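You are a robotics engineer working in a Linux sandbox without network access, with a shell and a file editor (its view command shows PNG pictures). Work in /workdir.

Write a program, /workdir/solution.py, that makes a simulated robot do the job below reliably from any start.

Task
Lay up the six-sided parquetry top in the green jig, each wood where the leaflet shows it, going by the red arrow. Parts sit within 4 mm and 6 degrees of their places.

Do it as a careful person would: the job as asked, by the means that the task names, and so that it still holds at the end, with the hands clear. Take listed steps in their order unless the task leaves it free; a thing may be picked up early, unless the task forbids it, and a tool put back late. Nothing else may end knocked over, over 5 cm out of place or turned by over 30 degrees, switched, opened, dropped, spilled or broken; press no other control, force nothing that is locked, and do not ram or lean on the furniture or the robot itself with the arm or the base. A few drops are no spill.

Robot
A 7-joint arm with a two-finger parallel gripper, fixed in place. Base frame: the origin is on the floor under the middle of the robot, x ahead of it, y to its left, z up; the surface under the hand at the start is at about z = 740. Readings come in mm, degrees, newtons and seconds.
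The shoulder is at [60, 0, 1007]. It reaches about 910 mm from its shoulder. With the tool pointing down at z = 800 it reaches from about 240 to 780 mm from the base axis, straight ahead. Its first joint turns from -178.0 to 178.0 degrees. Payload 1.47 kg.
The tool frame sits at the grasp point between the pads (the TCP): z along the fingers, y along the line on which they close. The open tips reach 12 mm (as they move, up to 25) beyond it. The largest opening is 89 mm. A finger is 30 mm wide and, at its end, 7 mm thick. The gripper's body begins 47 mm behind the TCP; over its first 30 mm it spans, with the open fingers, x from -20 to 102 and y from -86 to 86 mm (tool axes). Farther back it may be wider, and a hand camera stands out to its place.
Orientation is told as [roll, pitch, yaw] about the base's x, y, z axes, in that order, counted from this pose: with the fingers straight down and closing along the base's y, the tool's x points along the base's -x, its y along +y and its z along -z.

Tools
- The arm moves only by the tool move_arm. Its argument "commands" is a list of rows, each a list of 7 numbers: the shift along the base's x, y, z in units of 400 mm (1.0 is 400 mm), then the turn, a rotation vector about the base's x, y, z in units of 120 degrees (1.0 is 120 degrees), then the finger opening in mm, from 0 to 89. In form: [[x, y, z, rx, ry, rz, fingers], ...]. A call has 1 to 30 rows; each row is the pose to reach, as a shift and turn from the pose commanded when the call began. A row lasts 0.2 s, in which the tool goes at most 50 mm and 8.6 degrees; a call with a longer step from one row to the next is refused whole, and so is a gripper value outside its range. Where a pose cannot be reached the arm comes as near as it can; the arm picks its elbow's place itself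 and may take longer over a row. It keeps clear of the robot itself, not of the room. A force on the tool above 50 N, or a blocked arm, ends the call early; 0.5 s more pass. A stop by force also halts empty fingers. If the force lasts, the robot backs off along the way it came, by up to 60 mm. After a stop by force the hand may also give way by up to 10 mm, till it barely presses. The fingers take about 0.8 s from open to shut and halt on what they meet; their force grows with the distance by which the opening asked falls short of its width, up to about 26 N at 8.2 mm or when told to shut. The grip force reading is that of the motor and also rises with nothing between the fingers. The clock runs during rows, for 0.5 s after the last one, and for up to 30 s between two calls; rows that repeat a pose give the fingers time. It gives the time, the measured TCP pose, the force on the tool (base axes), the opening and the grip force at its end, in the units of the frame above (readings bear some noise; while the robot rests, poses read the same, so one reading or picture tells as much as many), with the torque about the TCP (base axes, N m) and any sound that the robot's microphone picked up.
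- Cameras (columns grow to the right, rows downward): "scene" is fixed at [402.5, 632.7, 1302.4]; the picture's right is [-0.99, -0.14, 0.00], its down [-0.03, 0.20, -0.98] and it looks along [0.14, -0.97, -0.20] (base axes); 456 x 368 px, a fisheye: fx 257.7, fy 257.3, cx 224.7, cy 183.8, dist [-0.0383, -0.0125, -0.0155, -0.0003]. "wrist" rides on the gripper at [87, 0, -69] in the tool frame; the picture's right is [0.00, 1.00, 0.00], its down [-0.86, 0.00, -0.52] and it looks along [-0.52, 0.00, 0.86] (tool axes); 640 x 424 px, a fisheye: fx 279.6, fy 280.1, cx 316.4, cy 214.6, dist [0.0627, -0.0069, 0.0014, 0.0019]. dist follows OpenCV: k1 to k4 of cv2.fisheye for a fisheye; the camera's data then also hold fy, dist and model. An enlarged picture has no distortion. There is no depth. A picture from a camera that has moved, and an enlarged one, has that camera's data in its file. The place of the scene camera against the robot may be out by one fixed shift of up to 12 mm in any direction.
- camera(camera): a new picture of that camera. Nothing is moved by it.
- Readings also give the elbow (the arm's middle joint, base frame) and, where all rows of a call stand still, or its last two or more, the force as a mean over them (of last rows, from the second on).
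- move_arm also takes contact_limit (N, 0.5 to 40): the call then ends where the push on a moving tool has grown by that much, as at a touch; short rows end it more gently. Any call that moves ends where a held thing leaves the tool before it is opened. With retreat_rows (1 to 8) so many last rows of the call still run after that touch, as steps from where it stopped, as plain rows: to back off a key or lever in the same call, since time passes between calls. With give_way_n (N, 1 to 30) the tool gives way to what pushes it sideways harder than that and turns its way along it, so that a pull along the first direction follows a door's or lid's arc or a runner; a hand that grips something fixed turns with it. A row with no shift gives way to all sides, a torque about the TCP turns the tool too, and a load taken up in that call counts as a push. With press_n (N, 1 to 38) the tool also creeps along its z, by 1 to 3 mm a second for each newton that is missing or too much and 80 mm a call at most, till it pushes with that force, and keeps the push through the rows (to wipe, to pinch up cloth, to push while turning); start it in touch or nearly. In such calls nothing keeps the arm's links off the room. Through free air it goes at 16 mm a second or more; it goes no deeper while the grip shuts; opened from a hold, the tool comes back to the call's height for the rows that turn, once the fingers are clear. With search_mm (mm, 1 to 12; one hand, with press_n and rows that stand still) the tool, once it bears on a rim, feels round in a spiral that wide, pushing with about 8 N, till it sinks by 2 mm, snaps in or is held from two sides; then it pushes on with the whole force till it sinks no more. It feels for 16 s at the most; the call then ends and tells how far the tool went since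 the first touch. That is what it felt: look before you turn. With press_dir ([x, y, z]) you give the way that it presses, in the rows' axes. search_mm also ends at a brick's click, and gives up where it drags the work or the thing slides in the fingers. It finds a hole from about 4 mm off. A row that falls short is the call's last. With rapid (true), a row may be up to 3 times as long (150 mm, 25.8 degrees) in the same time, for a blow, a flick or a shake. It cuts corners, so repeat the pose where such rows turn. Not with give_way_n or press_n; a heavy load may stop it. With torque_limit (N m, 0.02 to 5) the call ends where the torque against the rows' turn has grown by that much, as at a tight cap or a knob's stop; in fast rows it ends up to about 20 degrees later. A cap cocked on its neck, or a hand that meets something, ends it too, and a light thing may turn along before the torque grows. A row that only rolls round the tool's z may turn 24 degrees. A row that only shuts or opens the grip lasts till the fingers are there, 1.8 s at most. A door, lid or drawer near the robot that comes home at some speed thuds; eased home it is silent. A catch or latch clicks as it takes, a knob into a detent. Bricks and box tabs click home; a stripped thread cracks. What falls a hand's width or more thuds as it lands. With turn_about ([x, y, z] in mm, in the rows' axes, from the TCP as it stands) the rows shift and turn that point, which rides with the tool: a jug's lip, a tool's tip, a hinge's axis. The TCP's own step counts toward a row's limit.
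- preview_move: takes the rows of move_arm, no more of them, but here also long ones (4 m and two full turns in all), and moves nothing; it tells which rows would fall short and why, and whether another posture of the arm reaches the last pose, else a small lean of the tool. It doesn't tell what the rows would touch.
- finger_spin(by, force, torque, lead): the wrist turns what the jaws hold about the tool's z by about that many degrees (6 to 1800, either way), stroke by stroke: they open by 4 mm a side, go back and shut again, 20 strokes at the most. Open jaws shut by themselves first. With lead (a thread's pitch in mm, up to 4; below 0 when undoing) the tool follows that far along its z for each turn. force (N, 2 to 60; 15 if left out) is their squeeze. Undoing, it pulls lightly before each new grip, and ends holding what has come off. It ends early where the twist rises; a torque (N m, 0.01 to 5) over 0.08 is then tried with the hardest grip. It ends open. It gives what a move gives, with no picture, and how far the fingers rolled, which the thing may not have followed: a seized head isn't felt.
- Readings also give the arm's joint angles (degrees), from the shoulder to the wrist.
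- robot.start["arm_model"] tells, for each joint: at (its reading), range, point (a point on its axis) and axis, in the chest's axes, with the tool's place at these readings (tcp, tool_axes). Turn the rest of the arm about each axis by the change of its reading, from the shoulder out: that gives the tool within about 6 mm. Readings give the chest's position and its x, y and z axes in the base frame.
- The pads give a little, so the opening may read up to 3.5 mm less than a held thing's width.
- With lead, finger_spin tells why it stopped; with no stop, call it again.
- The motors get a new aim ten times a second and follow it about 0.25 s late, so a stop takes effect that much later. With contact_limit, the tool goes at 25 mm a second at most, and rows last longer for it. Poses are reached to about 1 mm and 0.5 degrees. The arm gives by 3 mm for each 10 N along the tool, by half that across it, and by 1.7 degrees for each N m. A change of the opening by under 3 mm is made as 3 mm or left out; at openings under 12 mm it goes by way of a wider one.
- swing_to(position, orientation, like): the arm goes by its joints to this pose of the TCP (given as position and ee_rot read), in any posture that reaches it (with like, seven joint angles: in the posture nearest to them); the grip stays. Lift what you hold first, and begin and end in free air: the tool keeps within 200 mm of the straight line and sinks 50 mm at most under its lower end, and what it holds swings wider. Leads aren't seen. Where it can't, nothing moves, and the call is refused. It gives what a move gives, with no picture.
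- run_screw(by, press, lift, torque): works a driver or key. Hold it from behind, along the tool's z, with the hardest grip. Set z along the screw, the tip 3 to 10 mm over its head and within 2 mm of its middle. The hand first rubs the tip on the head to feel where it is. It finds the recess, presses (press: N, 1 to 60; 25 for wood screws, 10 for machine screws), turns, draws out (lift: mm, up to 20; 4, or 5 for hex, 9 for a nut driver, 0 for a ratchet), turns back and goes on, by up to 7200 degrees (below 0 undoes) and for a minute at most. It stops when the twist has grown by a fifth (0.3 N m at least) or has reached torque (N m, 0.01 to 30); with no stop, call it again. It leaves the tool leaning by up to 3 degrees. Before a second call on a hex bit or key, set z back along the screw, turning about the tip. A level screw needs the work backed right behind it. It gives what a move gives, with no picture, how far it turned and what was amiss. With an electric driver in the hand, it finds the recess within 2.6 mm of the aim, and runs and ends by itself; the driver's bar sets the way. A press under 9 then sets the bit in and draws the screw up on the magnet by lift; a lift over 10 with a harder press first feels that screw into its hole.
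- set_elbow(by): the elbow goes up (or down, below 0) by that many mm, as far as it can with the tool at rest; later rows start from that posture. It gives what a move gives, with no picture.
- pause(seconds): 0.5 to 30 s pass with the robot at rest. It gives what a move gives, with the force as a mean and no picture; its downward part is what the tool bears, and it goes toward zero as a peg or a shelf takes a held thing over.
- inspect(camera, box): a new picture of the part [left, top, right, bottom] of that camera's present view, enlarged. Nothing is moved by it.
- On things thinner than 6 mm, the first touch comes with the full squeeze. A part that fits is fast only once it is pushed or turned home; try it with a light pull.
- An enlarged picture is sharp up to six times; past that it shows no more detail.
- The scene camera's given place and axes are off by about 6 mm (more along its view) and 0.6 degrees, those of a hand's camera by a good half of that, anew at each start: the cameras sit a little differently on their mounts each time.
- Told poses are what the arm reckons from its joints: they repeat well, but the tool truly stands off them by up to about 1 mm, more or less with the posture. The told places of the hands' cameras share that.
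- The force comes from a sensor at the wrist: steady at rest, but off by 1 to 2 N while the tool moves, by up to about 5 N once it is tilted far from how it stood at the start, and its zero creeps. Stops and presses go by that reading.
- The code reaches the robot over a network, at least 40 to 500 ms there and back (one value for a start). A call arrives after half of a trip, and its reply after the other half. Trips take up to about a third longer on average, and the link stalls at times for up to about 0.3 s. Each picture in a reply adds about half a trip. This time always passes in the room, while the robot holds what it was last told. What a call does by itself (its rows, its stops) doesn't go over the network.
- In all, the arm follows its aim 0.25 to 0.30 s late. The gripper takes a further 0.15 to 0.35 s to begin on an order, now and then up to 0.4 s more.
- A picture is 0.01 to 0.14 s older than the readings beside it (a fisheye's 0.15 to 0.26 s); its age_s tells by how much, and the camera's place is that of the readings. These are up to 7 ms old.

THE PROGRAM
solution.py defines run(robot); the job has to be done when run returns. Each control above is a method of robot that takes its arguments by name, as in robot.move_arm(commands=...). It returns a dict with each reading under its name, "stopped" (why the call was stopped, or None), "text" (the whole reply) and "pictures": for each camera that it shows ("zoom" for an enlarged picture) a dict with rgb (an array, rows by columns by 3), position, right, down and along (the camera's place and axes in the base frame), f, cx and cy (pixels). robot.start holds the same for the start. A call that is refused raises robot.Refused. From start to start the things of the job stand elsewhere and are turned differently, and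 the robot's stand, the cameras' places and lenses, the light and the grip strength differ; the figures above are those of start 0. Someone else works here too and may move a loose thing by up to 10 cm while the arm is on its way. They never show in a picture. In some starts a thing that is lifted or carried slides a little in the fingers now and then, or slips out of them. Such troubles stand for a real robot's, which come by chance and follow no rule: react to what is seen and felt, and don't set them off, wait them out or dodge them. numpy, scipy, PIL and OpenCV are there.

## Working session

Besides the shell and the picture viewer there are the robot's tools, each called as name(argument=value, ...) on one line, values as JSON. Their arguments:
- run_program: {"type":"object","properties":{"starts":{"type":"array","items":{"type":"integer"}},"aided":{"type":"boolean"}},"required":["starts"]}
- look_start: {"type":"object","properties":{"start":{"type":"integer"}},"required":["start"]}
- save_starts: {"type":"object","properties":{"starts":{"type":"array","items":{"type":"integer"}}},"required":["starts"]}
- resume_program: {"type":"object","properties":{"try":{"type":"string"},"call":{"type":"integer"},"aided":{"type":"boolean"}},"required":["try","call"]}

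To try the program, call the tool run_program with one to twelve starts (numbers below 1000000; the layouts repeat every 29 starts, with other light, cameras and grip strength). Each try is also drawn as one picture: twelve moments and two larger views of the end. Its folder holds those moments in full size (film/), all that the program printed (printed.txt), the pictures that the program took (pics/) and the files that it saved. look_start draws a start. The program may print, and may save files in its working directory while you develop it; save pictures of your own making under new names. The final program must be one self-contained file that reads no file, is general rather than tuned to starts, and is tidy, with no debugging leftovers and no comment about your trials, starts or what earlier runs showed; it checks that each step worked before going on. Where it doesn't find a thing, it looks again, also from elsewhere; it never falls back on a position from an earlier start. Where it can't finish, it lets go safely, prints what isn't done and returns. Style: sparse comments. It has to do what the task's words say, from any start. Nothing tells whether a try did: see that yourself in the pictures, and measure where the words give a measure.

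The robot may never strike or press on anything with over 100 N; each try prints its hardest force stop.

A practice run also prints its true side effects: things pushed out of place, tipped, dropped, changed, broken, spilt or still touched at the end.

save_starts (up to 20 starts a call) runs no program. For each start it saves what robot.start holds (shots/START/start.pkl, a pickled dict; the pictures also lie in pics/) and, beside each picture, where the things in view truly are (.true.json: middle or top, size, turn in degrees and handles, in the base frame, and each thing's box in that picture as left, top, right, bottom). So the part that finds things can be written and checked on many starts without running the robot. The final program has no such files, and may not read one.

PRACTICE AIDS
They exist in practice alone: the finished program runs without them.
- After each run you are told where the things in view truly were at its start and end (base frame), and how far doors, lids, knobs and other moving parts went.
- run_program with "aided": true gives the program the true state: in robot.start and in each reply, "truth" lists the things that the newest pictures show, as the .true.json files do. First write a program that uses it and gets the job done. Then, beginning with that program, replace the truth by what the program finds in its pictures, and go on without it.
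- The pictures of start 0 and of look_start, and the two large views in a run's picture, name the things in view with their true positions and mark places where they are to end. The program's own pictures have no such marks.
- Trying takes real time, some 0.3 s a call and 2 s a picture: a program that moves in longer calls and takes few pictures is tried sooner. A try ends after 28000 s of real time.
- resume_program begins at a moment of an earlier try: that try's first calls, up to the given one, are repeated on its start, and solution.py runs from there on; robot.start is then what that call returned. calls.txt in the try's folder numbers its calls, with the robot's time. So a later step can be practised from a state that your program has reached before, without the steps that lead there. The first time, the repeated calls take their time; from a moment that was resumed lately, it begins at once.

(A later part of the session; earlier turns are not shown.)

```bash
cd /workdir; mkdir -p dev; cat > solution.py <<'EOF'
import numpy as np, pickle, cv2
from scipy.spatial.transform import Rotation as Rot
def run(robot):
    s=robot.start
    st={'p':np.array(s['position'],float),'R':Rot.from_euler('xyz',s['ee_rot'],degrees=True),'w':89}
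    log=[]
    def go(p,e=(0,0,0),w=None):
        if w is not None: st['w']=w
        R=Rot.from_euler('xyz',e,degrees=True)
        d=np.array(p)-st['p']; rv=(R*st['R'].inv()).as_rotvec(degrees=True)
        n=int(max(np.linalg.norm(d)/45,np.linalg.norm(rv)/8))+1
        rows=[[*(d*(i+1)/n/400),*(rv*(i+1)/n/120),st['w']] for i in range(n)]
        rows+= [rows[-1]]*2
        r=robot.move_arm(commands=[[float(x) for x in r] for r in rows])
        st['p']=np.array(p,float);st['R']=R
        print(r['text']); print(list(r.keys()), list(r['pictures'].keys()))
        log.append(r)
        return r
    go([560,0,960],(0,-30,0))
    r=robot.inspect(camera='wrist',box=[120,20,520,300]); log.append(r); print(r['text'],{k:(v if k!='rgb' else v.shape) for k,v in r['pictures']['zoom'].items()})
    r=robot.inspect(camera='wrist',box=[200,100,320,220]); log.append(r); print(r['text'],{k:(v if k!='rgb' else v.shape) for k,v in r['pictures']['zoom'].items()})
    go([480,0,900],(0,20,0))
    r=robot.inspect(camera='wrist',box=[120,20,520,400]); log.append(r); print(r['text'],{k:(v if k!='rgb' else v.shape) for k,v in r['pictures']['zoom'].items()})
    go([480,0,830],(0,0,0),40)
    go([480,0,830],(0,0,0),22)
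    go([480,0,830],(0,0,0),0)
    r=robot.camera(camera='wrist'); log.append(r); print(r['text'])
    pickle.dump(log,open('log.pkl','wb'))
EOF
```

```text
(no output)
```

run_program(starts=[14], aided=true)

```text
start 14: the program ran to its end; ended at 10 s after 9 calls; force stops 0; side effects: none; picture: runs/004_start14/film.png
truly, at the start (base frame, mm): mitred border strip middle [471.0, 234.0, 750.0], turned 73.0 degrees; mitred border strip middle [584.0, 281.0, 750.0], turned 41.0 degrees; mitred border strip middle [511.0, 514.0, 750.0], turned -10.0 degrees; mitred border strip middle [604.0, -232.0, 750.0], turned 32.0 degrees; mitred border strip middle [571.0, -98.0, 750.0], turned 177.0 degrees; mitred border strip middle [545.0, -427.0, 750.0], turned 97.0 degrees; maple lozenge middle [477.0, 353.0, 750.0], turned -57.0 degrees; maple lozenge middle [596.0, 417.0, 750.0], turned -135.0 degrees; maple lozenge middle [357.0, -203.0, 750.0], turned -178.0 degrees; maple lozenge middle [333.0, 350.0, 750.0], turned -7.0 degrees; cherry lozenge middle [450.0, -263.0, 750.0], turned -92.0 degrees; cherry lozenge middle [263.0, -190.0, 750.0], turned 106.0 degrees; cherry lozenge middle [286.0, -360.0, 750.0], turned -75.0 degrees; cherry lozenge middle [369.0, 263.0, 750.0], turned 71.0 degrees; walnut lozenge middle [274.0, 221.0, 750.0], turned 41.0 degrees; walnut lozenge middle [460.0, -144.0, 750.0], turned -83.0 degrees
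truly, at the end (base frame, mm): mitred border strip middle [471.0, 234.0, 750.0], turned 73.0 degrees; mitred border strip middle [584.0, 281.0, 750.0], turned 41.0 degrees; mitred border strip middle [604.0, -232.0, 750.0], turned 32.0 degrees; mitred border strip middle [571.0, -98.0, 750.0], turned 177.0 degrees; mitred border strip middle [545.0, -427.0, 750.0], turned 97.0 degrees; maple lozenge middle [477.0, 353.0, 750.0], turned -57.0 degrees; maple lozenge middle [596.0, 417.0, 750.0], turned -135.0 degrees; maple lozenge middle [357.0, -203.0, 750.0], turned -178.0 degrees; maple lozenge middle [333.0, 350.0, 750.0], turned -7.0 degrees; cherry lozenge middle [450.0, -263.0, 750.0], turned -92.0 degrees; cherry lozenge middle [263.0, -190.0, 750.0], turned 106.0 degrees; cherry lozenge middle [286.0, -360.0, 750.0], turned -75.0 degrees; cherry lozenge middle [369.0, 263.0, 750.0], turned 71.0 degrees; walnut lozenge middle [274.0, 221.0, 750.0], turned 41.0 degrees; walnut lozenge middle [460.0, -144.0, 750.0], turned -83.0 degrees; walnut lozenge middle [302.0, 493.0, 750.0], turned -16.0 degrees
urn about the tool's z of", 'chest position', 'chest axes', 'truth', 'pictures'] []
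1.15 times; it has an f, cx and cy of its own {'position': array([ 4.228e+02, -6.000e-01,  9.946e+02]), 'right': array([ 5.e-04,  1.e+00, -3.e-03]), 'down': array([9.814e-01, 1.000e-04, 1.920e-01]), 'along': array([ 0.192 , -0.003 , -0.9814]), 'f': 320.9, 'cx': 311.6, 'cy': 330.0, 'age_s': 0.222, 'rgb': (640, 640, 3)}
time_s: 6.5
position: [479.7, -0.3, 830.5]
ee_rot: [0.2, -0.1, -0.1]
wrist_force: [0.1, -0.1, 0.0]
mean force: [0.54, -0.05, -0.19]
torque: [0.03, 0.01, -0.01]
gripper_width: 40.2
grasp_force: 0.0
joint angles: [96.2, -51.7, -90.3, 133.2, -60.2, 64.5, -137.4]
elbow: [137.0, -223.1, 1188.0]
joints allow a turn about the tool's z of: [350.0, -40.0]
chest position: [0.1, -0.0, 1006.9]
chest axes: [[1.0, 0.0, 0.0], [0.0, 1.0, 0.0], [0.0, 0.0, 1.0]]
['stopped', 'text', 'time_s', 'position', 'ee_rot', 'wrist_force', 'mean force', 'torque', 'gripper_width', 'grasp_force', 'joint angles', 'elbow', "joints allow a turn about the tool's z of", 'chest position', 'chest axes', 'truth', 'pictures'] []
time_s: 8.1
position: [479.7, -0.3, 830.5]
ee_rot: [0.2, -0.1, -0.1]
wrist_force: [0.1, -0.2, 0.1]
mean force: [0.16, -0.17, 0.0]
torque: [0.03, 0.02, -0.01]
gripper_width: 21.8
grasp_force: 0.0
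joint angles: [96.2, -51.7, -90.3, 133.2, -60.2, 64.5, -137.4]
elbow: [137.0, -223.1, 1188.0]
joints allow a turn about the tool's z of: [350.0, -40.0]
chest position: [0.1, -0.0, 1006.9]
chest axes: [[1.0, 0.0, 0.0], [0.0, 1.0, 0.0], [0.0, 0.0, 1.0]]
['stopped', 'text', 'time_s', 'position', 'ee_rot', 'wrist_force', 'mean force', 'torque', 'gripper_width', 'grasp_force', 'joint angles', 'elbow', "joints allow a turn about the tool's z of", 'chest position', 'chest axes', 'truth', 'pictures'] []
time_s: 9.9
position: [479.7, -0.3, 830.5]
ee_rot: [0.2, -0.1, -0.1]
wrist_force: [0.1, -0.2, 0.0]
mean force: [0.14, -0.17, 0.01]
torque: [0.04, 0.0, -0.01]
gripper_width: 0.0
grasp_force: 19.2
joint angles: [96.2, -51.7, -90.3, 133.2, -60.2, 64.5, -137.4]
elbow: [137.0, -223.1, 1188.0]
joints allow a turn about the tool's z of: [350.0, -40.0]
chest position: [0.1, -0.0, 1006.9]
chest axes: [[1.0, 0.0, 0.0], [0.0, 1.0, 0.0], [0.0, 0.0, 1.0]]
['stopped', 'text', 'time_s', 'position', 'ee_rot', 'wrist_force', 'mean force', 'torque', 'gripper_width', 'grasp_force', 'joint angles', 'elbow', "joints allow a turn about the tool's z of", 'chest position', 'chest axes', 'truth', 'pictures'] []
taken
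```

```bash
cd /workdir/runs/004_start14; ls -R . | head -60; head -c 3500 printed.txt; cat calls.txt; cat pics/*zoom*.json
```

```text
.:
calls.txt
film
film.png
log.pkl
pics
printed.txt
solution.py

./film:
00_0s.png
01_0s.png
02_0s.png
03_6s.png
04_6s.png
05_6s.png
06_6s.png
07_6s.png
08_6s.png
09_10s.png
10_10s.png
11_10s.png

./pics:
000_scene.json
000_scene.png
000_wrist.json
000_wrist.png
002_zoom.json
002_zoom.png
003_zoom.json
003_zoom.png
005_zoom.json
005_zoom.png
010_wrist.json
010_wrist.png
time_s: 2.0
position: [559.7, 0.2, 959.8]
ee_rot: [0.0, -29.9, 0.0]
wrist_force: [-0.1, -0.3, 0.4]
mean force: [0.95, -0.19, 0.32]
torque: [0.05, -0.04, 0.02]
gripper_width: 88.9
grasp_force: 0.1
joint angles: [84.7, -52.2, -74.2, 134.4, -75.6, 52.4, -130.1]
elbow: [90.0, -225.9, 1198.1]
joints allow a turn about the tool's z of: [340.0, -40.0]
chest position: [0.1, -0.0, 1006.9]
chest axes: [[1.0, 0.0, 0.0], [0.0, 1.0, 0.0], [0.0, 0.0, 1.0]]
['stopped', 'text', 'time_s', 'position', 'ee_rot', 'wrist_force', 'mean force', 'torque', 'gripper_width', 'grasp_force', 'joint angles', 'elbow', "joints allow a turn about the tool's z of", 'chest position', 'chest axes', 'truth', 'pictures'] []
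1.15 times; it has an f, cx and cy of its own {'position': array([450.3,  -1.2, 976.4]), 'right': array([ 3.e-04,  1.e+00, -3.e-04]), 'down': array([4.851e-01, 1.000e-04, 8.744e-01]), 'along': array([ 8.744e-01, -5.000e-04, -4.851e-01]), 'f': 320.9, 'cx': 311.6, 'cy': 417.2, 'age_s': 0.228, 'rgb': (640, 640, 3)}
4.84 times; it has an f, cx and cy of its own {'position': array([450.2,  -1.2, 976.4]), 'right': array([ 3.e-04,  1.e+00, -2.e-04]), 'down': array([0.485 , 0.    , 0.8745]), 'along': array([ 8.745e-01, -5.000e-04, -4.850e-01]), 'f': 1354.0, 'cx': 621.7, 'cy': 612.0, 'age_s': 0.248, 'rgb': (640, 640, 3)}
time_s: 4.6
position: [480.2, 0.3, 900.3]
ee_rot: [-0.2, 20.0, 0.0]
wrist_force: [-0.1, 0.0, -0.1]
mean force: [-0.13, -0.1, -0.21]
torque: [0.01, 0.04, 0.0]
gripper_width: 88.9
grasp_force: 0.1
joint angles: [111.3, -49.3, -92.7, 110.2, -40.4, 91.6, -146.2]
elbow: [190.0, -189.0, 1196.1]
joints allow a turn about the tool's z of: [350.0, -40.0]
chest position: [0.1, -0.0, 1006.9]
chest axes: [[1.0, 0.0, 0.0], [0.0, 1.0, 0.0], [0.0, 0.0, 1.0]]
['stopped', 'text', 'time_s', 'position', 'ee_rot', 'wrist_force', 'mean force', 'torque', 'gripper_width', 'grasp_force', 'joint angles', 'elbow', "joints allow a turn about the tool's z of", 'chest position', 'chest axes', 'truth', 'pictures'] []
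1.15 times; it has an f, cx and cy of its own {'position': array([ 4.228e+02, -6.000e-01,  9.946e+02]), 'right': array([ 5.e-04,  1.e+00, -3.e-03]), 'down': array([9.814e-01, 1.000e-04, 1.920e-01]), 'along': array([ 0.192 , -0.003 , -0.9814]), 'f': 320.9, 'cx': 311.6, 'cy': 330.0, 'age_s': 0.222, 'rgb': (640, 640, 3)}
time_s: 6.5
position: [479.7, -0.3, 830.5]
ee_rot: [0.2, -0.1, -0.1]
wrist_force: [0.1, -0.1, 0.0]
mean force: [0.54, -0.05, -0.19]
torque: [0.03, 0.01, -0.01]
gripper_width: 40.2
grasp_force: 0.0
joint angles: [96.2, -51.7, -90.3, 133.2, -60.2, 64.5, -137.4]
elbow: [137.0, -223.1, 1188.0]
joints allow a turn about the tool's z of: [350.0, -40.0]
chest position: [0.1, -0.0, 1006.9]
chest axes: [[1.0, 0.0, 0.0], [0.0, 1.0, 0.0], [0.0, 0.0, 1.0]]
['stopped', 'text', 'time_s', 'position', 'ee_rot', 'wrist_force', 'mean force', 'torque', 'gripper_width', 'grasp_force', 'joint angles', 'elbow', "joints allow a turn about the tool's z of", 'chest position', 'chest axes', 'truth', 'pictures'] []
time_s: 8.1
position: [479.7, -0.3, 830.5]
ee_rot: [0.2, -0.1, -0.1]
wrist_force: [0.1, -0.2, 0.1]
mean force: [0.16, -0.17, 0.0]
torque: [0.03, 0.02, -0.01]
gripper_width: 21.8
grasp_force: 0.0
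joint angles: [96.2, -51.7, -90.3, 133.2, -60.2, 64.5, -137.4]
elbow: [137.0, -223.1, 1188.0]
joints allow a turn about the tool's z of: [350.0, -40.0]
chest position: [0.1, -0.0, 1006.9]
chest axes: [[1.0, 0.0, 0.0], [0.0, 1.0, 0.0], [0.0, 0.0, 1.0]]
['stopped', 'text', 't1 2.0 s move_arm
2 2.0 s inspect
3 2.2 s inspect
4 4.6 s move_arm
5 4.8 s inspect
6 6.5 s move_arm
7 8.1 s move_arm
8 9.9 s move_arm
9 9.9 s camera
{"position": [450.3, -1.2, 976.4], "right": [0.0003, 1.0, -0.0003], "down": [0.4851, 0.0001, 0.8744], "along": [0.8744, -0.0005, -0.4851], "f": 320.9, "cx": 311.6, "cy": 417.2, "age_s": 0.228}{"position": [450.2, -1.2, 976.4], "right": [0.0003, 1.0, -0.0002], "down": [0.485, 0.0, 0.8745], "along": [0.8745, -0.0005, -0.485], "f": 1354.0, "cx": 621.7, "cy": 612.0, "age_s": 0.248}{"position": [422.8, -0.6, 994.6], "right": [0.0005, 1.0, -0.003], "down": [0.9814, 0.0001, 0.192], "along": [0.192, -0.003, -0.9814], "f": 320.9, "cx": 311.6, "cy": 330.0, "age_s": 0.222}
```

View /workdir/runs/004_start14/film.png

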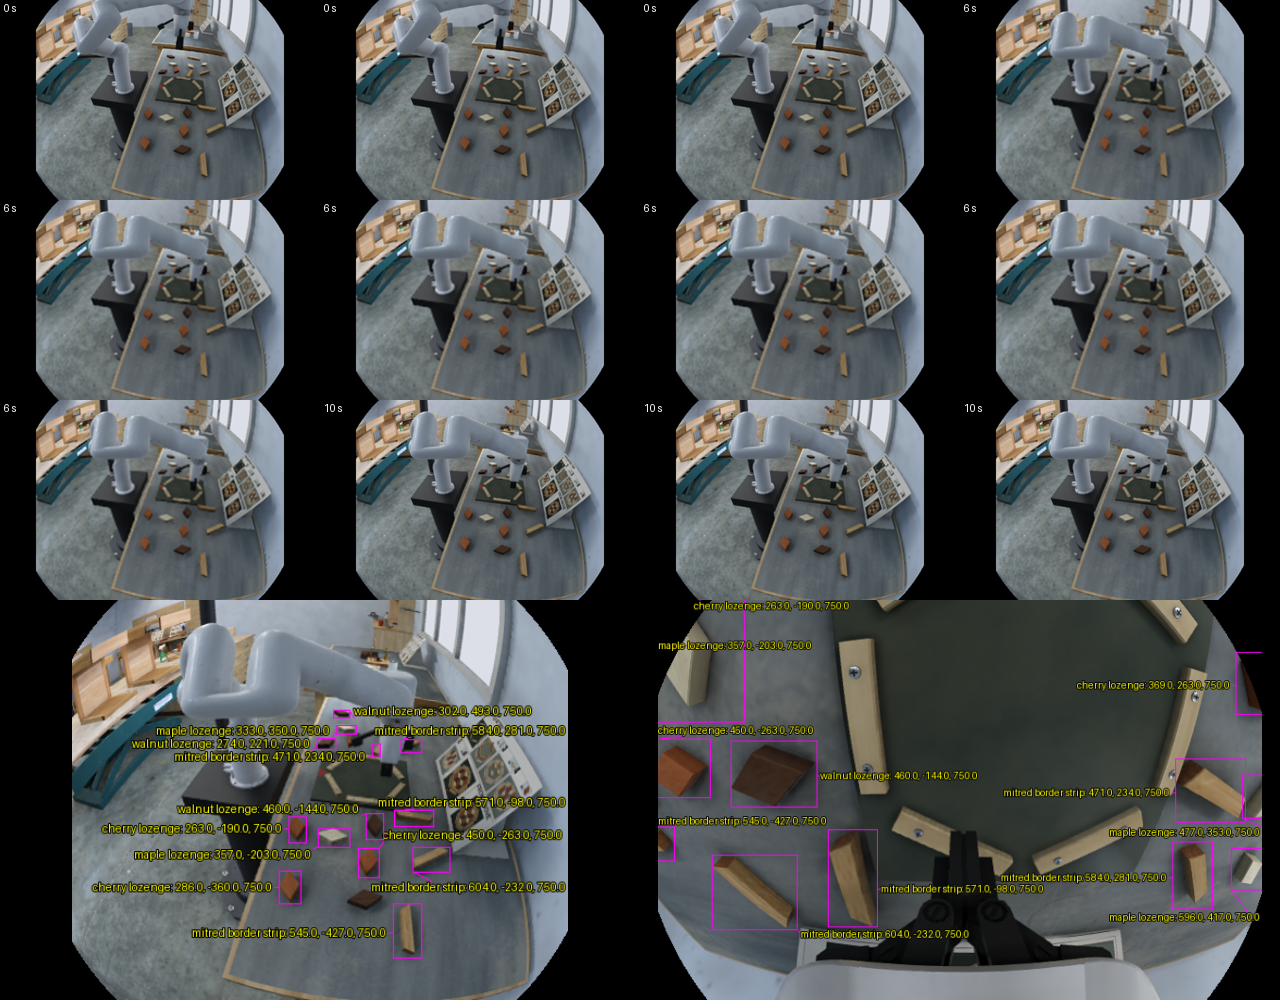

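```bash
cd /workdir/runs/004_start14; python3 -c "
import cv2,numpy as np
a=[cv2.imread(f'pics/{n}_zoom.png')[::-1,::-1] for n in ['002','003','005']]
cv2.imwrite('/tmp/a.png',np.hstack(a))
cv2.imwrite('/tmp/b.png',cv2.resize(a[0],None,fx=2,fy=2,interpolation=cv2.INTER_CUBIC))
"
```

```text
(no output)
```

View /tmp/a.png

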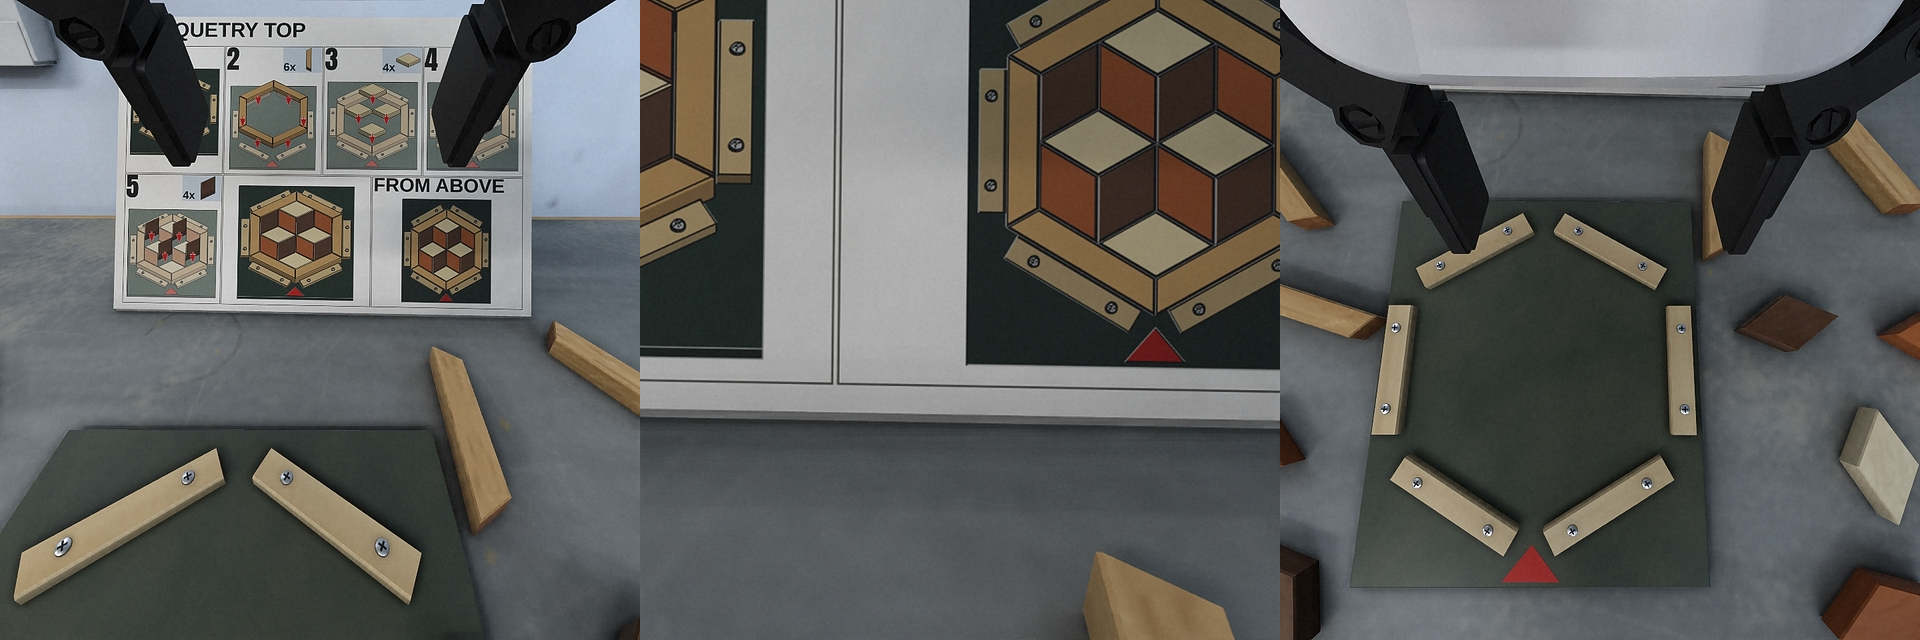

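save_starts(starts=[48,55,290019,290026])

```text
shots/48: start.pkl, pics/000_scene.true.json, pics/000_wrist.true.json
shots/55: start.pkl, pics/000_scene.true.json, pics/000_wrist.true.json
shots/290019: start.pkl, pics/000_scene.true.json, pics/000_wrist.true.json
shots/290026: start.pkl, pics/000_scene.true.json, pics/000_wrist.true.json
```

```bash
cd /workdir; cat > dev/far.py <<'EOF'
import pickle,json,numpy as np
for i in list(range(29))+[48,55,290019,290026]:
  s=pickle.load(open(f'shots/{i}/start.pkl','rb'))
  T={}
  for c in ['scene','wrist']:
    for t in json.load(open(f'shots/{i}/pics/000_{c}.true.json'))['things']:
        T[(t['name'],tuple(t['centre']))]=t
  o=[]
  for t in T.values():
    x,y,_=t['centre'];r=np.hypot(x-60,y);a=np.degrees(np.arctan2(y,x-60))
    if r>715 or r<240:o.append(f"{t['name'][:2]} {r:.0f}/{(t['yaw']-a+90)%180-90:.0f}")
  w=s['pictures']['wrist']
  print(i,'; '.join(o), *( (s['position'],w['fy'],w['cx'],w['cy'],w['dist']) if i%29 in (19,26) else ()))
EOF
python3 dev/far.py
```

```text
0 mi 781/16; mi 727/-2
1 mi 731/70; ma 720/33
2 mi 728/36; mi 730/36; ch 218/87
3 mi 731/36; mi 757/37
4 mi 810/-69
5 mi 718/90; mi 742/-72; ma 793/59
6 mi 811/41
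7 mi 731/6; ch 837/-8
8 mi 715/83; ma 716/-7; ch 780/20; wa 760/89
9 
10 
11 
12 mi 747/31; mi 752/50
13 ch 817/-35
14 
15 mi 733/46
16 mi 780/29; mi 744/-88; mi 716/-6
17 mi 760/-84; ma 785/-34
18 mi 718/-72; mi 766/16; mi 794/-9; ma 831/4; ma 819/-69; ch 759/-25
19 mi 788/37; mi 853/-67; mi 803/-44; ma 730/-70 [459.4, 272.0, 1024.4] 280.1 316.4 214.6 [ 0.0627 -0.0069  0.0014  0.0019]
20 
21 mi 845/76; ch 744/-52
22 mi 811/-61; mi 774/-76
23 mi 788/66; ma 222/-62; ma 746/40
24 mi 761/11; mi 782/-72; mi 726/-35; wa 715/67
25 ma 795/51; ch 218/-62
26 mi 820/69; mi 730/-28; ma 753/-84; ma 723/-88; wa 865/55 [447.3, 118.4, 1002.0] 280.1 316.4 214.6 [ 0.0627 -0.0069  0.0014  0.0019]
27 mi 719/-3; ch 191/73
28 mi 737/18; mi 728/-88; ma 717/-26
48 mi 788/37; mi 853/-67; mi 803/-44; ma 730/-70 [451.7, -100.9, 1057.5] 280.1 316.4 214.6 [ 0.0627 -0.0069  0.0014  0.0019]
55 mi 820/69; mi 730/-28; ma 753/-84; ma 723/-88; wa 865/55 [406.4, 302.4, 1081.2] 280.1 316.4 214.6 [ 0.0627 -0.0069  0.0014  0.0019]
290019 mi 788/37; mi 853/-67; mi 803/-44; ma 730/-70 [307.4, 339.8, 1078.4] 280.1 316.4 214.6 [ 0.0627 -0.0069  0.0014  0.0019]
290026 mi 820/69; mi 730/-28; ma 753/-84; ma 723/-88; wa 865/55 [149.0, 410.8, 1056.0] 280.1 316.4 214.6 [ 0.0627 -0.0069  0.0014  0.0019]
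```

```bash
cd /workdir; cat > dev/xlib.py <<'EOF'
import numpy as np, pickle, cv2
from scipy.spatial.transform import Rotation as Rot
class X:
    def __init__(s,robot):
        s.robot=robot; s.log=[]; s.w=89; s.sync(robot.start)
    def sync(s,r):
        s.p=np.array(r['position'],float); s.R=Rot.from_euler('xyz',r['ee_rot'],degrees=True)
    def show(s,tag,r):
        print(tag,r['time_s'],r['position'],r['ee_rot'],'F',r['wrist_force'],'T',r['torque'],'w',r['gripper_width'],r['grasp_force'],r['stopped'] or '',flush=True)
    def go(s,p,e=None,w=None,hold=0,step=45,**k):
        if w is not None: s.w=w
        R=s.R if e is None else (e if isinstance(e,Rot) else Rot.from_euler('xyz',e,degrees=True))
        d=np.array(p)-s.p; rv=(R*s.R.inv()).as_rotvec(degrees=True)
        n=int(max(np.linalg.norm(d)/step,np.linalg.norm(rv)/8))+1
        rows=[[*(d*(i+1)/n/400),*(rv*(i+1)/n/120),s.w] for i in range(n)]
        rows+= [rows[-1]]*hold
        r=s.robot.move_arm(commands=[[float(x) for x in r] for r in rows],**k)
        s.p=np.array(p,float);s.R=R; s.last=r
        s.show(f'go {np.round(p,2)} {np.round(R.as_euler("xyz",degrees=True),2)}',r)
        return r
    def swing(s,p,e,like):
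        r=s.robot.swing_to(position=list(p),orientation=list(e),like=like); s.p=np.array(p,float); s.R=Rot.from_euler('xyz',e,degrees=True); s.last=r
        s.show('swing',r); print(r['joint angles'])
    def pic(s,box=None,tag=''):
        r=s.robot.inspect(camera='wrist',box=box) if box else s.robot.camera(camera='wrist')
        p=list(r['pictures'].values())[0]
        s.log.append(dict(tag=tag,pic=p,position=s.last['position'],ee_rot=s.last['ee_rot'],w=s.last['gripper_width'],q=s.last['joint angles'],truth=r.get('truth')))
        return r
    def save(s): pickle.dump(s.log,open('log.pkl','wb'))
EOF
cat dev/xlib.py > solution.py; cat >> solution.py <<'EOF'
def run(robot):
    x=X(robot)
    x.swing([420,0,960],[0,0,90],[0,0,0,110,0,70,90])
    C=np.array([415,3,745.])
    B=[156,30,476,350]
    for yaw,tilt,h in [(90,31,250),(30,31,250),(150,31,250),(210,31,250),(270,31,250),(270,0,230),(180,0,230),(90,0,230),(20,0,230)]:
        R=Rot.from_euler('xyz',[0,tilt,yaw],degrees=True)
        M=R.as_matrix()@np.diag([-1,1,-1])
        al=M@np.array([-.52,0,.86]); cam=C-al*h
        x.go(cam-M@np.array([87,0,-69]),R,hold=1)
        r=x.pic(B,'jig')
    print(r.keys(), r['text'])
    x.pic(None,'fish')
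    x.go([415,3,800],[0,0,90])
    for d in [(0.2,0,0),(0.4,0,0),(0.6,0,0),(0.8,0,0),(0.6,0,0),(0.4,0,0),(0.2,0,0),(0,0,0),(0,.3,0),(0,.6,0),(0,.3,0),(0,0,0),(0,0,-5),(0,0,-10)]:
        x.go(np.array([415,3,800])+d)
    for w in [89,60,38,22,0]:
        x.go([415,3,785],w=w)
        r=x.go([415,3,750],contact_limit=2,step=2)
        if w==89: print(r['text'])
        x.sync(r); x.R=Rot.from_euler('xyz',[0,0,90],degrees=True)
        x.go(x.p)
        x.go(x.p-[0,0,1])
        x.go(x.p-[0,0,1])
    x.go([415,3,850],w=89)
    for (px,py,yaw) in [(471,234,73),(369,263,71),(333,350,173),(460,-144,97),(357,-203,182),(604,-232,212)]:
      for dy,tilt in [(0,31),(60,0)]:
        R=Rot.from_euler('xyz',[0,tilt,yaw+dy],degrees=True)
        M=R.as_matrix()@np.diag([-1,1,-1])
        al=M@np.array([-.52,0,.86]); cam=np.array([px,py,760])-al*200
        x.go(cam-M@np.array([87,0,-69]),R,hold=1)
        x.pic([216,114,416,314],'piece')
    x.save()
EOF
```

```text
(no output)
```

run_program(starts=[14], aided=true)

```text
start 14: the program ran to its end; ended at 108 s after 85 calls; force stops 0; side effects: none; picture: runs/006_start14/film.png
truly, at the start (base frame, mm): mitred border strip middle [471.0, 234.0, 750.0], turned 73.0 degrees; mitred border strip middle [584.0, 281.0, 750.0], turned 41.0 degrees; mitred border strip middle [511.0, 514.0, 750.0], turned -10.0 degrees; mitred border strip middle [604.0, -232.0, 750.0], turned 32.0 degrees; mitred border strip middle [571.0, -98.0, 750.0], turned 177.0 degrees; mitred border strip middle [545.0, -427.0, 750.0], turned 97.0 degrees; maple lozenge middle [477.0, 353.0, 750.0], turned -57.0 degrees; maple lozenge middle [596.0, 417.0, 750.0], turned -135.0 degrees; maple lozenge middle [357.0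, -203.0, 750.0], turned -178.0 degrees; maple lozenge middle [333.0, 350.0, 750.0], turned -7.0 degrees; cherry lozenge middle [450.0, -263.0, 750.0], turned -92.0 degrees; cherry lozenge middle [263.0, -190.0, 750.0], turned 106.0 degrees; cherry lozenge middle [286.0, -360.0, 750.0], turned -75.0 degrees; cherry lozenge middle [369.0, 263.0, 750.0], turned 71.0 degrees; walnut lozenge middle [274.0, 221.0, 750.0], turned 41.0 degrees; walnut lozenge middle [460.0, -144.0, 750.0], turned -83.0 degrees
truly, at the end (base frame, mm): mitred border strip middle [471.0, 234.0, 750.0], turned 73.0 degrees; mitred border strip middle [584.0, 281.0, 750.0], turned 41.0 degrees; mitred border strip middle [511.0, 514.0, 750.0], turned -10.0 degrees; mitred border strip middle [604.0, -232.0, 750.0], turned 32.0 degrees; mitred border strip middle [571.0, -98.0, 750.0], turned 177.0 degrees; mitred border strip middle [545.0, -427.0, 750.0], turned 97.0 degrees; maple lozenge middle [477.0, 353.0, 750.0], turned -57.0 degrees; maple lozenge middle [596.0, 417.0, 750.0], turned -135.0 degrees; maple lozenge middle [357.0, -203.0, 750.0], turned -178.0 degrees; maple lozenge middle [333.0, 350.0, 750.0], turned -7.0 degrees; cherry lozenge middle [450.0, -263.0, 750.0], turned -92.0 degrees; cherry lozenge middle [263.0, -190.0, 750.0], turned 106.0 degrees; cherry lozenge middle [286.0, -360.0, 750.0], turned -75.0 degrees; cherry lozenge middle [369.0, 263.0, 750.0], turned 71.0 degrees; walnut lozenge middle [274.0, 221.0, 750.0], turned 41.0 degrees; walnut lozenge middle [460.0, -144.0, 750.0], turned -83.0 degrees
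[415.0, 2.9, 773.2] [0.0, 0.0, 90.0] F [0.1, -0.1, 0.4] T [0.05, -0.01, -0.01] w 0.0 18.9 stopped in row 8: the force on the tool changed by as much as was asked; the commanded pose now lies on the row's line, as far along as the tool got
go [415.    2.9 773.2] [ 0.  0. 90.] 72.5 [415.0, 2.9, 773.2] [0.0, 0.0, 90.0] F [0.1, -0.3, 0.1] T [0.05, 0.0, -0.01] w 0.0 18.7 
go [415.    2.9 772.2] [ 0.  0. 90.] 73.3 [415.1, 2.9, 773.2] [0.0, 0.0, 90.0] F [-0.7, -0.1, 2.8] T [0.03, 0.03, -0.01] w 0.0 18.6 
go [415.    2.9 771.2] [ 0.  0. 90.] 74.1 [415.1, 2.9, 773.2] [0.0, 0.0, 90.0] F [-2.0, -0.3, 5.8] T [0.04, 0.08, -0.01] w 0.0 18.2 
go [415   3 850] [ 0.  0. 90.] 75.7 [414.1, 3.3, 849.9] [0.0, 0.0, 90.0] F [-0.3, -0.4, 0.0] T [0.08, -0.04, 0.0] w 88.9 0.2 
go [482.25 270.8  857.04] [ 0. 31. 73.] 78.0 [481.7, 271.2, 856.9] [0.0, 31.1, 73.1] F [-0.3, -0.4, 0.4] T [0.08, -0.04, 0.03] w 88.9 0.1 
go [482.59 221.57 863.  ] [  0.   0. 133.] 80.7 [481.8, 222.0, 863.1] [-0.1, -0.1, 133.0] F [-0.3, 0.0, 0.1] T [0.02, -0.05, -0.01] w 88.9 0.1 
go [381.53 299.38 857.04] [-0. 31. 71.] 83.5 [380.7, 300.0, 857.2] [0.1, 31.1, 70.9] F [-0.1, -0.2, 0.5] T [0.06, -0.02, 0.02] w 88.9 0.1 
go [380.15 250.17 863.  ] [  0.   0. 131.] 86.2 [380.1, 250.6, 863.1] [0.0, 0.0, 130.9] F [0.1, -0.1, -0.1] T [0.03, 0.0, -0.02] w 88.9 0.1 
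go [294.81 354.69 857.04] [  0.  31. 173.] 88.6 [293.9, 355.5, 856.9] [-0.1, 31.1, 172.8] F [0.1, -0.1, 0.5] T [0.04, -0.01, 0.0] w 88.9 0.1 
go [343.23 363.58 863.  ] [   0.    0. -127.] 91.3 [342.6, 364.1, 863.2] [-0.4, 0.0, -127.1] F [0.0, -0.1, -0.1] T [0.03, -0.01, 0.0] w 88.9 0.1 
go [ 455.31 -105.81  857.04] [-0. 31. 97.] 95.8 [454.5, -105.8, 856.8] [-0.1, 31.0, 96.9] F [-0.2, -0.3, 0.6] T [0.09, -0.05, 0.05] w 88.9 0.1 
go [ 475.65 -150.64  863.  ] [  0.   0. 157.] 98.5 [475.5, -150.0, 863.1] [0.1, 0.1, 156.8] F [-0.1, 0.0, -0.1] T [0.01, -0.02, 0.0] w 88.9 0.0 
go [ 318.55 -204.34  857.04] [   0.   31. -178.] 100.4 [317.6, -203.3, 856.6] [0.0, 31.1, -178.1] F [-0.2, -0.2, 0.5] T [0.06, -0.04, 0.02] w 88.9 0.0 
go [ 364.98 -187.99  863.  ] [   0.    0. -118.] 103.2 [364.5, -187.5, 863.3] [0.2, -0.1, -117.8] F [0.0, 0.0, 0.0] T [0.02, 0.0, 0.0] w 88.9 0.1 
go [ 571.37 -252.39  857.04] [   0.   31. -148.] 105.3 [571.0, -251.4, 857.0] [-0.1, 30.9, -147.8] F [0.0, -0.1, 0.3] T [0.03, -0.02, -0.02] w 88.9 0.1 
go [ 603.41 -215.01  863.  ] [  0.   0. -88.] 108.0 [603.0, -214.3, 862.6] [0.1, 0.1, -88.0] F [-0.2, 0.0, -0.3] T [0.02, -0.04, 0.0] w 88.9 0.0
```

```bash
cd /workdir; cat $(ls -d runs/* | tail -1)/printed.txt
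```

```text
swing 5.1 [420.1, 0.6, 959.8] [0.0, -0.1, 89.9] F [0.1, 0.0, 0.0] T [-0.01, 0.01, 0.0] w 88.9 0.1 
[-23.2, -22.3, 21.1, 138.7, 9.0, 62.5, 82.4]
go [415.    41.34 892.29] [-0. 31. 90.] 6.7 [415.4, 41.6, 892.2] [0.3, 30.9, 89.9] F [0.0, -0.3, 0.3] T [0.06, -0.02, 0.02] w 88.9 0.1 
go [448.2   22.17 892.29] [ 0. 31. 30.] 9.2 [448.7, 22.3, 892.6] [0.0, 31.0, 29.7] F [-0.4, 0.1, -0.3] T [-0.02, 0.01, 0.03] w 88.9 0.0 
go [381.8   22.17 892.29] [  0.  31. 150.] 13.3 [381.5, 22.4, 892.5] [0.0, 30.9, 150.3] F [0.2, -0.4, 0.6] T [0.09, 0.01, 0.02] w 88.9 0.1 
go [381.8  -16.17 892.29] [   0.   31. -150.] 15.8 [381.4, -16.4, 892.8] [0.0, 31.1, -150.0] F [0.1, -0.4, 0.3] T [0.05, -0.01, 0.01] w 88.9 0.1 
go [415.   -35.34 892.29] [  0.  31. -90.] 18.4 [415.5, -35.4, 892.1] [0.1, 30.9, -89.9] F [0.4, 0.2, -0.4] T [0.05, 0.07, -0.01] w 88.9 0.1 
go [415.   35.6 873.8] [  0.   0. -90.] 20.0 [414.2, 35.8, 873.9] [0.1, 0.0, -89.8] F [0.3, -0.2, 0.0] T [0.04, 0.03, 0.0] w 88.9 0.0 
go [447.6   3.  873.8] [  0.   0. 180.] 23.3 [447.2, 2.8, 873.4] [0.0, -0.1, -180.0] F [-0.1, -0.2, -0.1] T [0.04, -0.04, -0.01] w 88.9 0.1 
go [415.  -29.6 873.8] [ 0.  0. 90.] 26.6 [415.1, -29.5, 874.0] [0.0, -0.1, 89.8] F [0.2, -0.1, 0.0] T [0.03, 0.03, 0.0] w 88.9 0.0 
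go [384.37  -8.15 873.8 ] [ 0.  0. 20.] 29.4 [384.5, -8.0, 873.6] [-0.2, 0.0, 20.0] F [0.1, -0.1, 0.0] T [0.03, 0.0, 0.01] w 88.9 0.1 
dict_keys(['stopped', 'text', '1.57 times; it has an f, cx and cy of its own', 'truth', 'pictures']) 1.57 times; it has an f, cx and cy of its own
go [415   3 800] [ 0.  0. 90.] 32.0 [415.7, 2.8, 799.9] [0.3, 0.0, 90.1] F [0.1, 0.0, 0.1] T [0.01, 0.01, 0.0] w 88.9 0.1 
go [415.2   3.  800. ] [ 0.  0. 90.] 32.8 [415.2, 2.8, 800.0] [0.2, 0.0, 89.9] F [0.1, -0.2, 0.1] T [0.05, 0.01, 0.0] w 88.9 0.0 
go [415.4   3.  800. ] [ 0.  0. 90.] 33.6 [415.3, 2.8, 800.0] [0.2, 0.0, 89.9] F [0.1, -0.3, 0.2] T [0.05, 0.01, 0.0] w 88.9 0.1 
go [415.6   3.  800. ] [ 0.  0. 90.] 34.4 [415.2, 2.8, 800.0] [0.2, 0.0, 89.9] F [0.1, -0.2, 0.1] T [0.05, 0.01, 0.0] w 88.9 0.1 
go [415.8   3.  800. ] [ 0.  0. 90.] 35.2 [416.1, 3.1, 800.2] [0.2, 0.0, 89.9] F [0.1, -0.3, 0.1] T [0.06, 0.0, 0.0] w 88.9 0.0 
go [415.6   3.  800. ] [ 0.  0. 90.] 36.0 [415.9, 3.0, 800.1] [0.2, 0.0, 89.9] F [0.1, -0.1, 0.1] T [0.03, 0.02, 0.0] w 88.9 0.1 
go [415.4   3.  800. ] [ 0.  0. 90.] 36.9 [414.9, 2.6, 800.0] [0.2, 0.0, 89.9] F [0.1, -0.1, 0.1] T [0.03, 0.01, 0.0] w 88.9 0.2 
go [415.2   3.  800. ] [ 0.  0. 90.] 37.6 [415.1, 2.7, 800.1] [0.2, 0.0, 89.9] F [0.1, 0.0, 0.1] T [0.0, 0.01, -0.01] w 88.9 0.1 
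go [415   3 800] [ 0.  0. 90.] 38.4 [415.0, 2.7, 800.1] [0.2, 0.0, 89.9] F [0.0, 0.0, 0.1] T [0.01, -0.01, 0.0] w 88.9 0.1 
go [415.    3.3 800. ] [ 0.  0. 90.] 39.2 [415.0, 2.7, 800.1] [0.2, 0.0, 89.9] F [0.0, 0.0, 0.1] T [0.01, -0.02, 0.0] w 88.9 0.0 
go [415.    3.6 800. ] [ 0.  0. 90.] 40.1 [414.9, 3.9, 799.9] [0.2, 0.0, 89.9] F [0.2, -0.1, 0.0] T [0.02, 0.02, 0.0] w 88.9 0.0 
go [415.    3.3 800. ] [ 0.  0. 90.] 40.9 [414.9, 3.8, 800.0] [0.2, 0.0, 89.9] F [0.1, -0.1, 0.0] T [0.02, 0.0, 0.0] w 88.9 0.0 
go [415   3 800] [ 0.  0. 90.] 41.6 [415.2, 2.7, 799.9] [0.2, 0.0, 89.9] F [0.1, -0.1, 0.2] T [0.03, 0.0, -0.01] w 88.9 0.1 
go [415   3 795] [ 0.  0. 90.] 42.5 [414.4, 2.4, 795.0] [0.3, 0.0, 89.9] F [0.2, 0.0, 0.2] T [0.0, 0.02, 0.0] w 88.9 0.1 
go [415   3 790] [ 0.  0. 90.] 43.3 [415.0, 2.3, 790.0] [0.2, 0.0, 89.9] F [-0.2, 0.0, 0.2] T [0.02, -0.02, -0.01] w 88.9 0.1 
go [415   3 785] [ 0.  0. 90.] 44.1 [414.8, 3.2, 784.9] [0.3, 0.0, 89.9] F [-0.1, -0.3, 0.2] T [0.06, -0.02, 0.01] w 88.9 0.0 
go [415   3 750] [ 0.  0. 90.] 47.5 [415.3, 3.1, 761.1] [0.2, 0.0, 89.9] F [0.0, -0.1, 0.9] T [0.03, -0.02, 0.0] w 88.9 0.0 stopped in row 14: the force on the tool changed by as much as was asked; the commanded pose now lies on the row's line, as far along as the tool got
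time_s: 47.5
position: [415.3, 3.1, 761.1]
ee_rot: [0.2, 0.0, 89.9]
wrist_force: [0.0, -0.1, 0.9]
torque: [0.03, -0.02, 0.0]
gripper_width: 88.9
grasp_force: 0.0
joint angles: [33.3, 5.7, -31.4, 152.5, 7.5, 23.0, 85.1]
elbow: [136.0, 17.1, 1294.0]
joints allow a turn about the tool's z of: [130.0, -260.0]
chest position: [0.1, -0.0, 1006.9]
chest axes: [[1.0, 0.0, 0.0], [0.0, 1.0, 0.0], [0.0, 0.0, 1.0]]
stopped in row 14: the force on the tool changed by as much as was asked; the commanded pose now lies on the row's line, as far along as the tool got
go [415.3   3.1 761.1] [ 0.  0. 90.] 48.3 [415.3, 3.1, 761.2] [0.2, 0.0, 89.9] F [0.0, -0.1, 0.8] T [0.03, -0.03, -0.01] w 88.9 0.1 
go [415.3   3.1 760.1] [ 0.  0. 90.] 49.1 [415.6, 3.1, 761.0] [0.1, 0.0, 89.9] F [-0.3, -0.1, 2.7] T [0.03, -0.06, -0.01] w 89.3 0.1 
go [415.3   3.1 759.1] [ 0.  0. 90.] 49.9 [415.8, 3.1, 760.9] [0.1, 0.0, 89.9] F [-1.6, -0.3, 6.1] T [0.03, -0.01, -0.02] w 89.3 0.3 
go [415   3 785] [ 0.  0. 90.] 51.4 [414.2, 2.6, 785.0] [0.1, 0.0, 89.9] F [0.1, 0.0, 0.3] T [0.02, 0.0, 0.0] w 60.1 0.0 
go [415   3 750] [ 0.  0. 90.] 54.0 [414.9, 2.3, 769.8] [0.1, 0.0, 89.9] F [-0.2, -0.1, 1.4] T [0.02, 0.0, -0.02] w 60.1 0.2 stopped in row 10: the force on the tool changed by as much as was asked; the commanded pose now lies on the row's line, as far along as the tool got
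go [414.9   2.3 769.8] [ 0.  0. 90.] 54.8 [414.9, 2.3, 769.8] [0.1, 0.0, 89.9] F [-0.1, -0.3, 1.0] T [0.02, 0.0, -0.02] w 60.1 0.1 
go [414.9   2.3 768.8] [ 0.  0. 90.] 55.5 [415.1, 2.4, 769.7] [0.1, 0.0, 89.9] F [-0.6, -0.1, 3.1] T [0.01, -0.01, -0.01] w 60.1 0.0 
go [414.9   2.3 767.8] [ 0.  0. 90.] 56.3 [415.3, 2.4, 769.6] [0.1, 0.0, 89.9] F [-1.7, -0.2, 5.6] T [0.02, 0.05, -0.02] w 60.5 1.3 
go [415   3 785] [ 0.  0. 90.] 57.7 [414.6, 3.2, 784.7] [0.2, 0.1, 89.9] F [0.0, 0.1, -0.1] T [-0.01, -0.02, -0.01] w 37.8 0.0 
go [415   3 750] [ 0.  0. 90.] 59.9 [415.6, 3.3, 773.2] [0.2, 0.1, 89.9] F [-0.5, -0.2, 1.0] T [0.05, -0.03, 0.01] w 37.8 0.1 stopped in row 8: the force on the tool changed by as much as was asked; the commanded pose now lies on the row's line, as far along as the tool got
go [415.6   3.3 773.2] [ 0.  0. 90.] 60.7 [415.6, 3.3, 773.2] [0.2, 0.1, 89.9] F [-0.3, -0.1, 0.9] T [0.05, -0.02, 0.01] w 37.8 0.2 
go [415.6   3.3 772.2] [ 0.  0. 90.] 61.5 [415.5, 3.3, 773.1] [0.0, 0.0, 89.9] F [-0.7, -0.2, 4.2] T [0.05, 0.03, 0.0] w 37.8 0.6 
go [415.6   3.3 771.2] [ 0.  0. 90.] 62.2 [415.6, 3.3, 773.0] [0.1, 0.0, 89.9] F [-1.7, -0.1, 6.4] T [0.04, 0.03, -0.01] w 37.8 0.8 
go [415   3 785] [ 0.  0. 90.] 63.7 [414.1, 2.9, 785.1] [-0.1, 0.0, 89.9] F [-0.1, -0.3, 0.1] T [0.06, -0.03, -0.01] w 22.2 0.1 
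go [415   3 750] [ 0.  0. 90.] 65.8 [414.5, 2.9, 774.1] [0.0, 0.0, 89.9] F [0.1, 0.3, 0.6] T [0.0, -0.02, 0.0] w 22.2 0.0 stopped in row 8: the force on the tool changed by as much as was asked; the commanded pose now lies on the row's line, as far along as the tool got
go [414.5   2.9 774.1] [ 0.  0. 90.] 66.6 [414.4, 2.8, 774.1] [-0.1, 0.0, 89.9] F [0.1, 0.1, 0.4] T [0.0, -0.02, 0.0] w 22.2 0.1 
go [414.5   2.9 773.1] [ 0.  0. 90.] 67.4 [414.5, 2.8, 774.1] [0.0, 0.0, 89.9] F [-0.7, 0.0, 2.7] T [0.0, 0.02, -0.01] w 22.2 0.2 
go [414.5   2.9 772.1] [ 0.  0. 90.] 68.2 [414.5, 2.8, 774.0] [0.0, 0.0, 89.9] F [-2.2, 0.0, 6.1] T [0.01, 0.05, -0.01] w 22.2 0.1 
go [415   3 785] [ 0.  0. 90.] 69.5 [414.3, 3.4, 784.6] [0.0, 0.0, 90.0] F [0.0, -0.3, 0.0] T [0.06, -0.01, -0.01] w 0.0 18.4 
go [415   3 750] [ 0.  0. 90.] 71.7 [415.0, 2.9, 773.2] [0.0, 0.0, 90.0] F [0.1, -0.1, 0.4] T [0.05, -0.01, -0.01] w 0.0 18.9 stopped in row 8: the force on the tool changed by as much as was asked; the commanded pose now lies on the row's line, as far along as the tool got
go [415.    2.9 773.2] [ 0.  0. 90.] 72.5 [415.0, 2.9, 773.2] [0.0, 0.0, 90.0] F [0.1, -0.3, 0.1] T [0.05, 0.0, -0.01] w 0.0 18.7 
go [415.    2.9 772.2] [ 0.  0. 90.] 73.3 [415.1, 2.9, 773.2] [0.0, 0.0, 90.0] F [-0.7, -0.1, 2.8] T [0.03, 0.03, -0.01] w 0.0 18.6 
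go [415.    2.9 771.2] [ 0.  0. 90.] 74.1 [415.1, 2.9, 773.2] [0.0, 0.0, 90.0] F [-2.0, -0.3, 5.8] T [0.04, 0.08, -0.01] w 0.0 18.2 
go [415   3 850] [ 0.  0. 90.] 75.7 [414.1, 3.3, 849.9] [0.0, 0.0, 90.0] F [-0.3, -0.4, 0.0] T [0.08, -0.04, 0.0] w 88.9 0.2 
go [482.25 270.8  857.04] [ 0. 31. 73.] 78.0 [481.7, 271.2, 856.9] [0.0, 31.1, 73.1] F [-0.3, -0.4, 0.4] T [0.08, -0.04, 0.03] w 88.9 0.1 
go [482.59 221.57 863.  ] [  0.   0. 133.] 80.7 [481.8, 222.0, 863.1] [-0.1, -0.1, 133.0] F [-0.3, 0.0, 0.1] T [0.02, -0.05, -0.01] w 88.9 0.1 
go [381.53 299.38 857.04] [-0. 31. 71.] 83.5 [380.7, 300.0, 857.2] [0.1, 31.1, 70.9] F [-0.1, -0.2, 0.5] T [0.06, -0.02, 0.02] w 88.9 0.1 
go [380.15 250.17 863.  ] [  0.   0. 131.] 86.2 [380.1, 250.6, 863.1] [0.0, 0.0, 130.9] F [0.1, -0.1, -0.1] T [0.03, 0.0, -0.02] w 88.9 0.1 
go [294.81 354.69 857.04] [  0.  31. 173.] 88.6 [293.9, 355.5, 856.9] [-0.1, 31.1, 172.8] F [0.1, -0.1, 0.5] T [0.04, -0.01, 0.0] w 88.9 0.1 
go [343.23 363.58 863.  ] [   0.    0. -127.] 91.3 [342.6, 364.1, 863.2] [-0.4, 0.0, -127.1] F [0.0, -0.1, -0.1] T [0.03, -0.01, 0.0] w 88.9 0.1 
go [ 455.31 -105.81  857.04] [-0. 31. 97.] 95.8 [454.5, -105.8, 856.8] [-0.1, 31.0, 96.9] F [-0.2, -0.3, 0.6] T [0.09, -0.05, 0.05] w 88.9 0.1 
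go [ 475.65 -150.64  863.  ] [  0.   0. 157.] 98.5 [475.5, -150.0, 863.1] [0.1, 0.1, 156.8] F [-0.1, 0.0, -0.1] T [0.01, -0.02, 0.0] w 88.9 0.0 
go [ 318.55 -204.34  857.04] [   0.   31. -178.] 100.4 [317.6, -203.3, 856.6] [0.0, 31.1, -178.1] F [-0.2, -0.2, 0.5] T [0.06, -0.04, 0.02] w 88.9 0.0 
go [ 364.98 -187.99  863.  ] [   0.    0. -118.] 103.2 [364.5, -187.5, 863.3] [0.2, -0.1, -117.8] F [0.0, 0.0, 0.0] T [0.02, 0.0, 0.0] w 88.9 0.1 
go [ 571.37 -252.39  857.04] [   0.   31. -148.] 105.3 [571.0, -251.4, 857.0] [-0.1, 30.9, -147.8] F [0.0, -0.1, 0.3] T [0.03, -0.02, -0.02] w 88.9 0.1 
go [ 603.41 -215.01  863.  ] [  0.   0. -88.] 108.0 [603.0, -214.3, 862.6] [0.1, 0.1, -88.0] F [-0.2, 0.0, -0.3] T [0.02, -0.04, 0.0] w 88.9 0.0 
```

```bash
cd /workdir; python3 -c "
import cv2,numpy as np,pickle
L=pickle.load(open('runs/006_start14/log.pkl','rb'))
a=[l['pic']['rgb'][:,:,::-1] for l in L]
print(len(a),[(l['pic']['f'],l['pic']['cx'],l['pic']['cy']) for l in L[8:12]])
cv2.imwrite('/tmp/a.png',np.vstack([np.hstack([a[0],a[6],a[10]]),np.hstack([a[13],a[14],a[17]])]))
"
```

```text
22 [(439.4, 320.8, 378.4), (279.6, 316.4, 214.6), (831.9, 321.3, 321.9), (831.9, 321.3, 321.9)]
```

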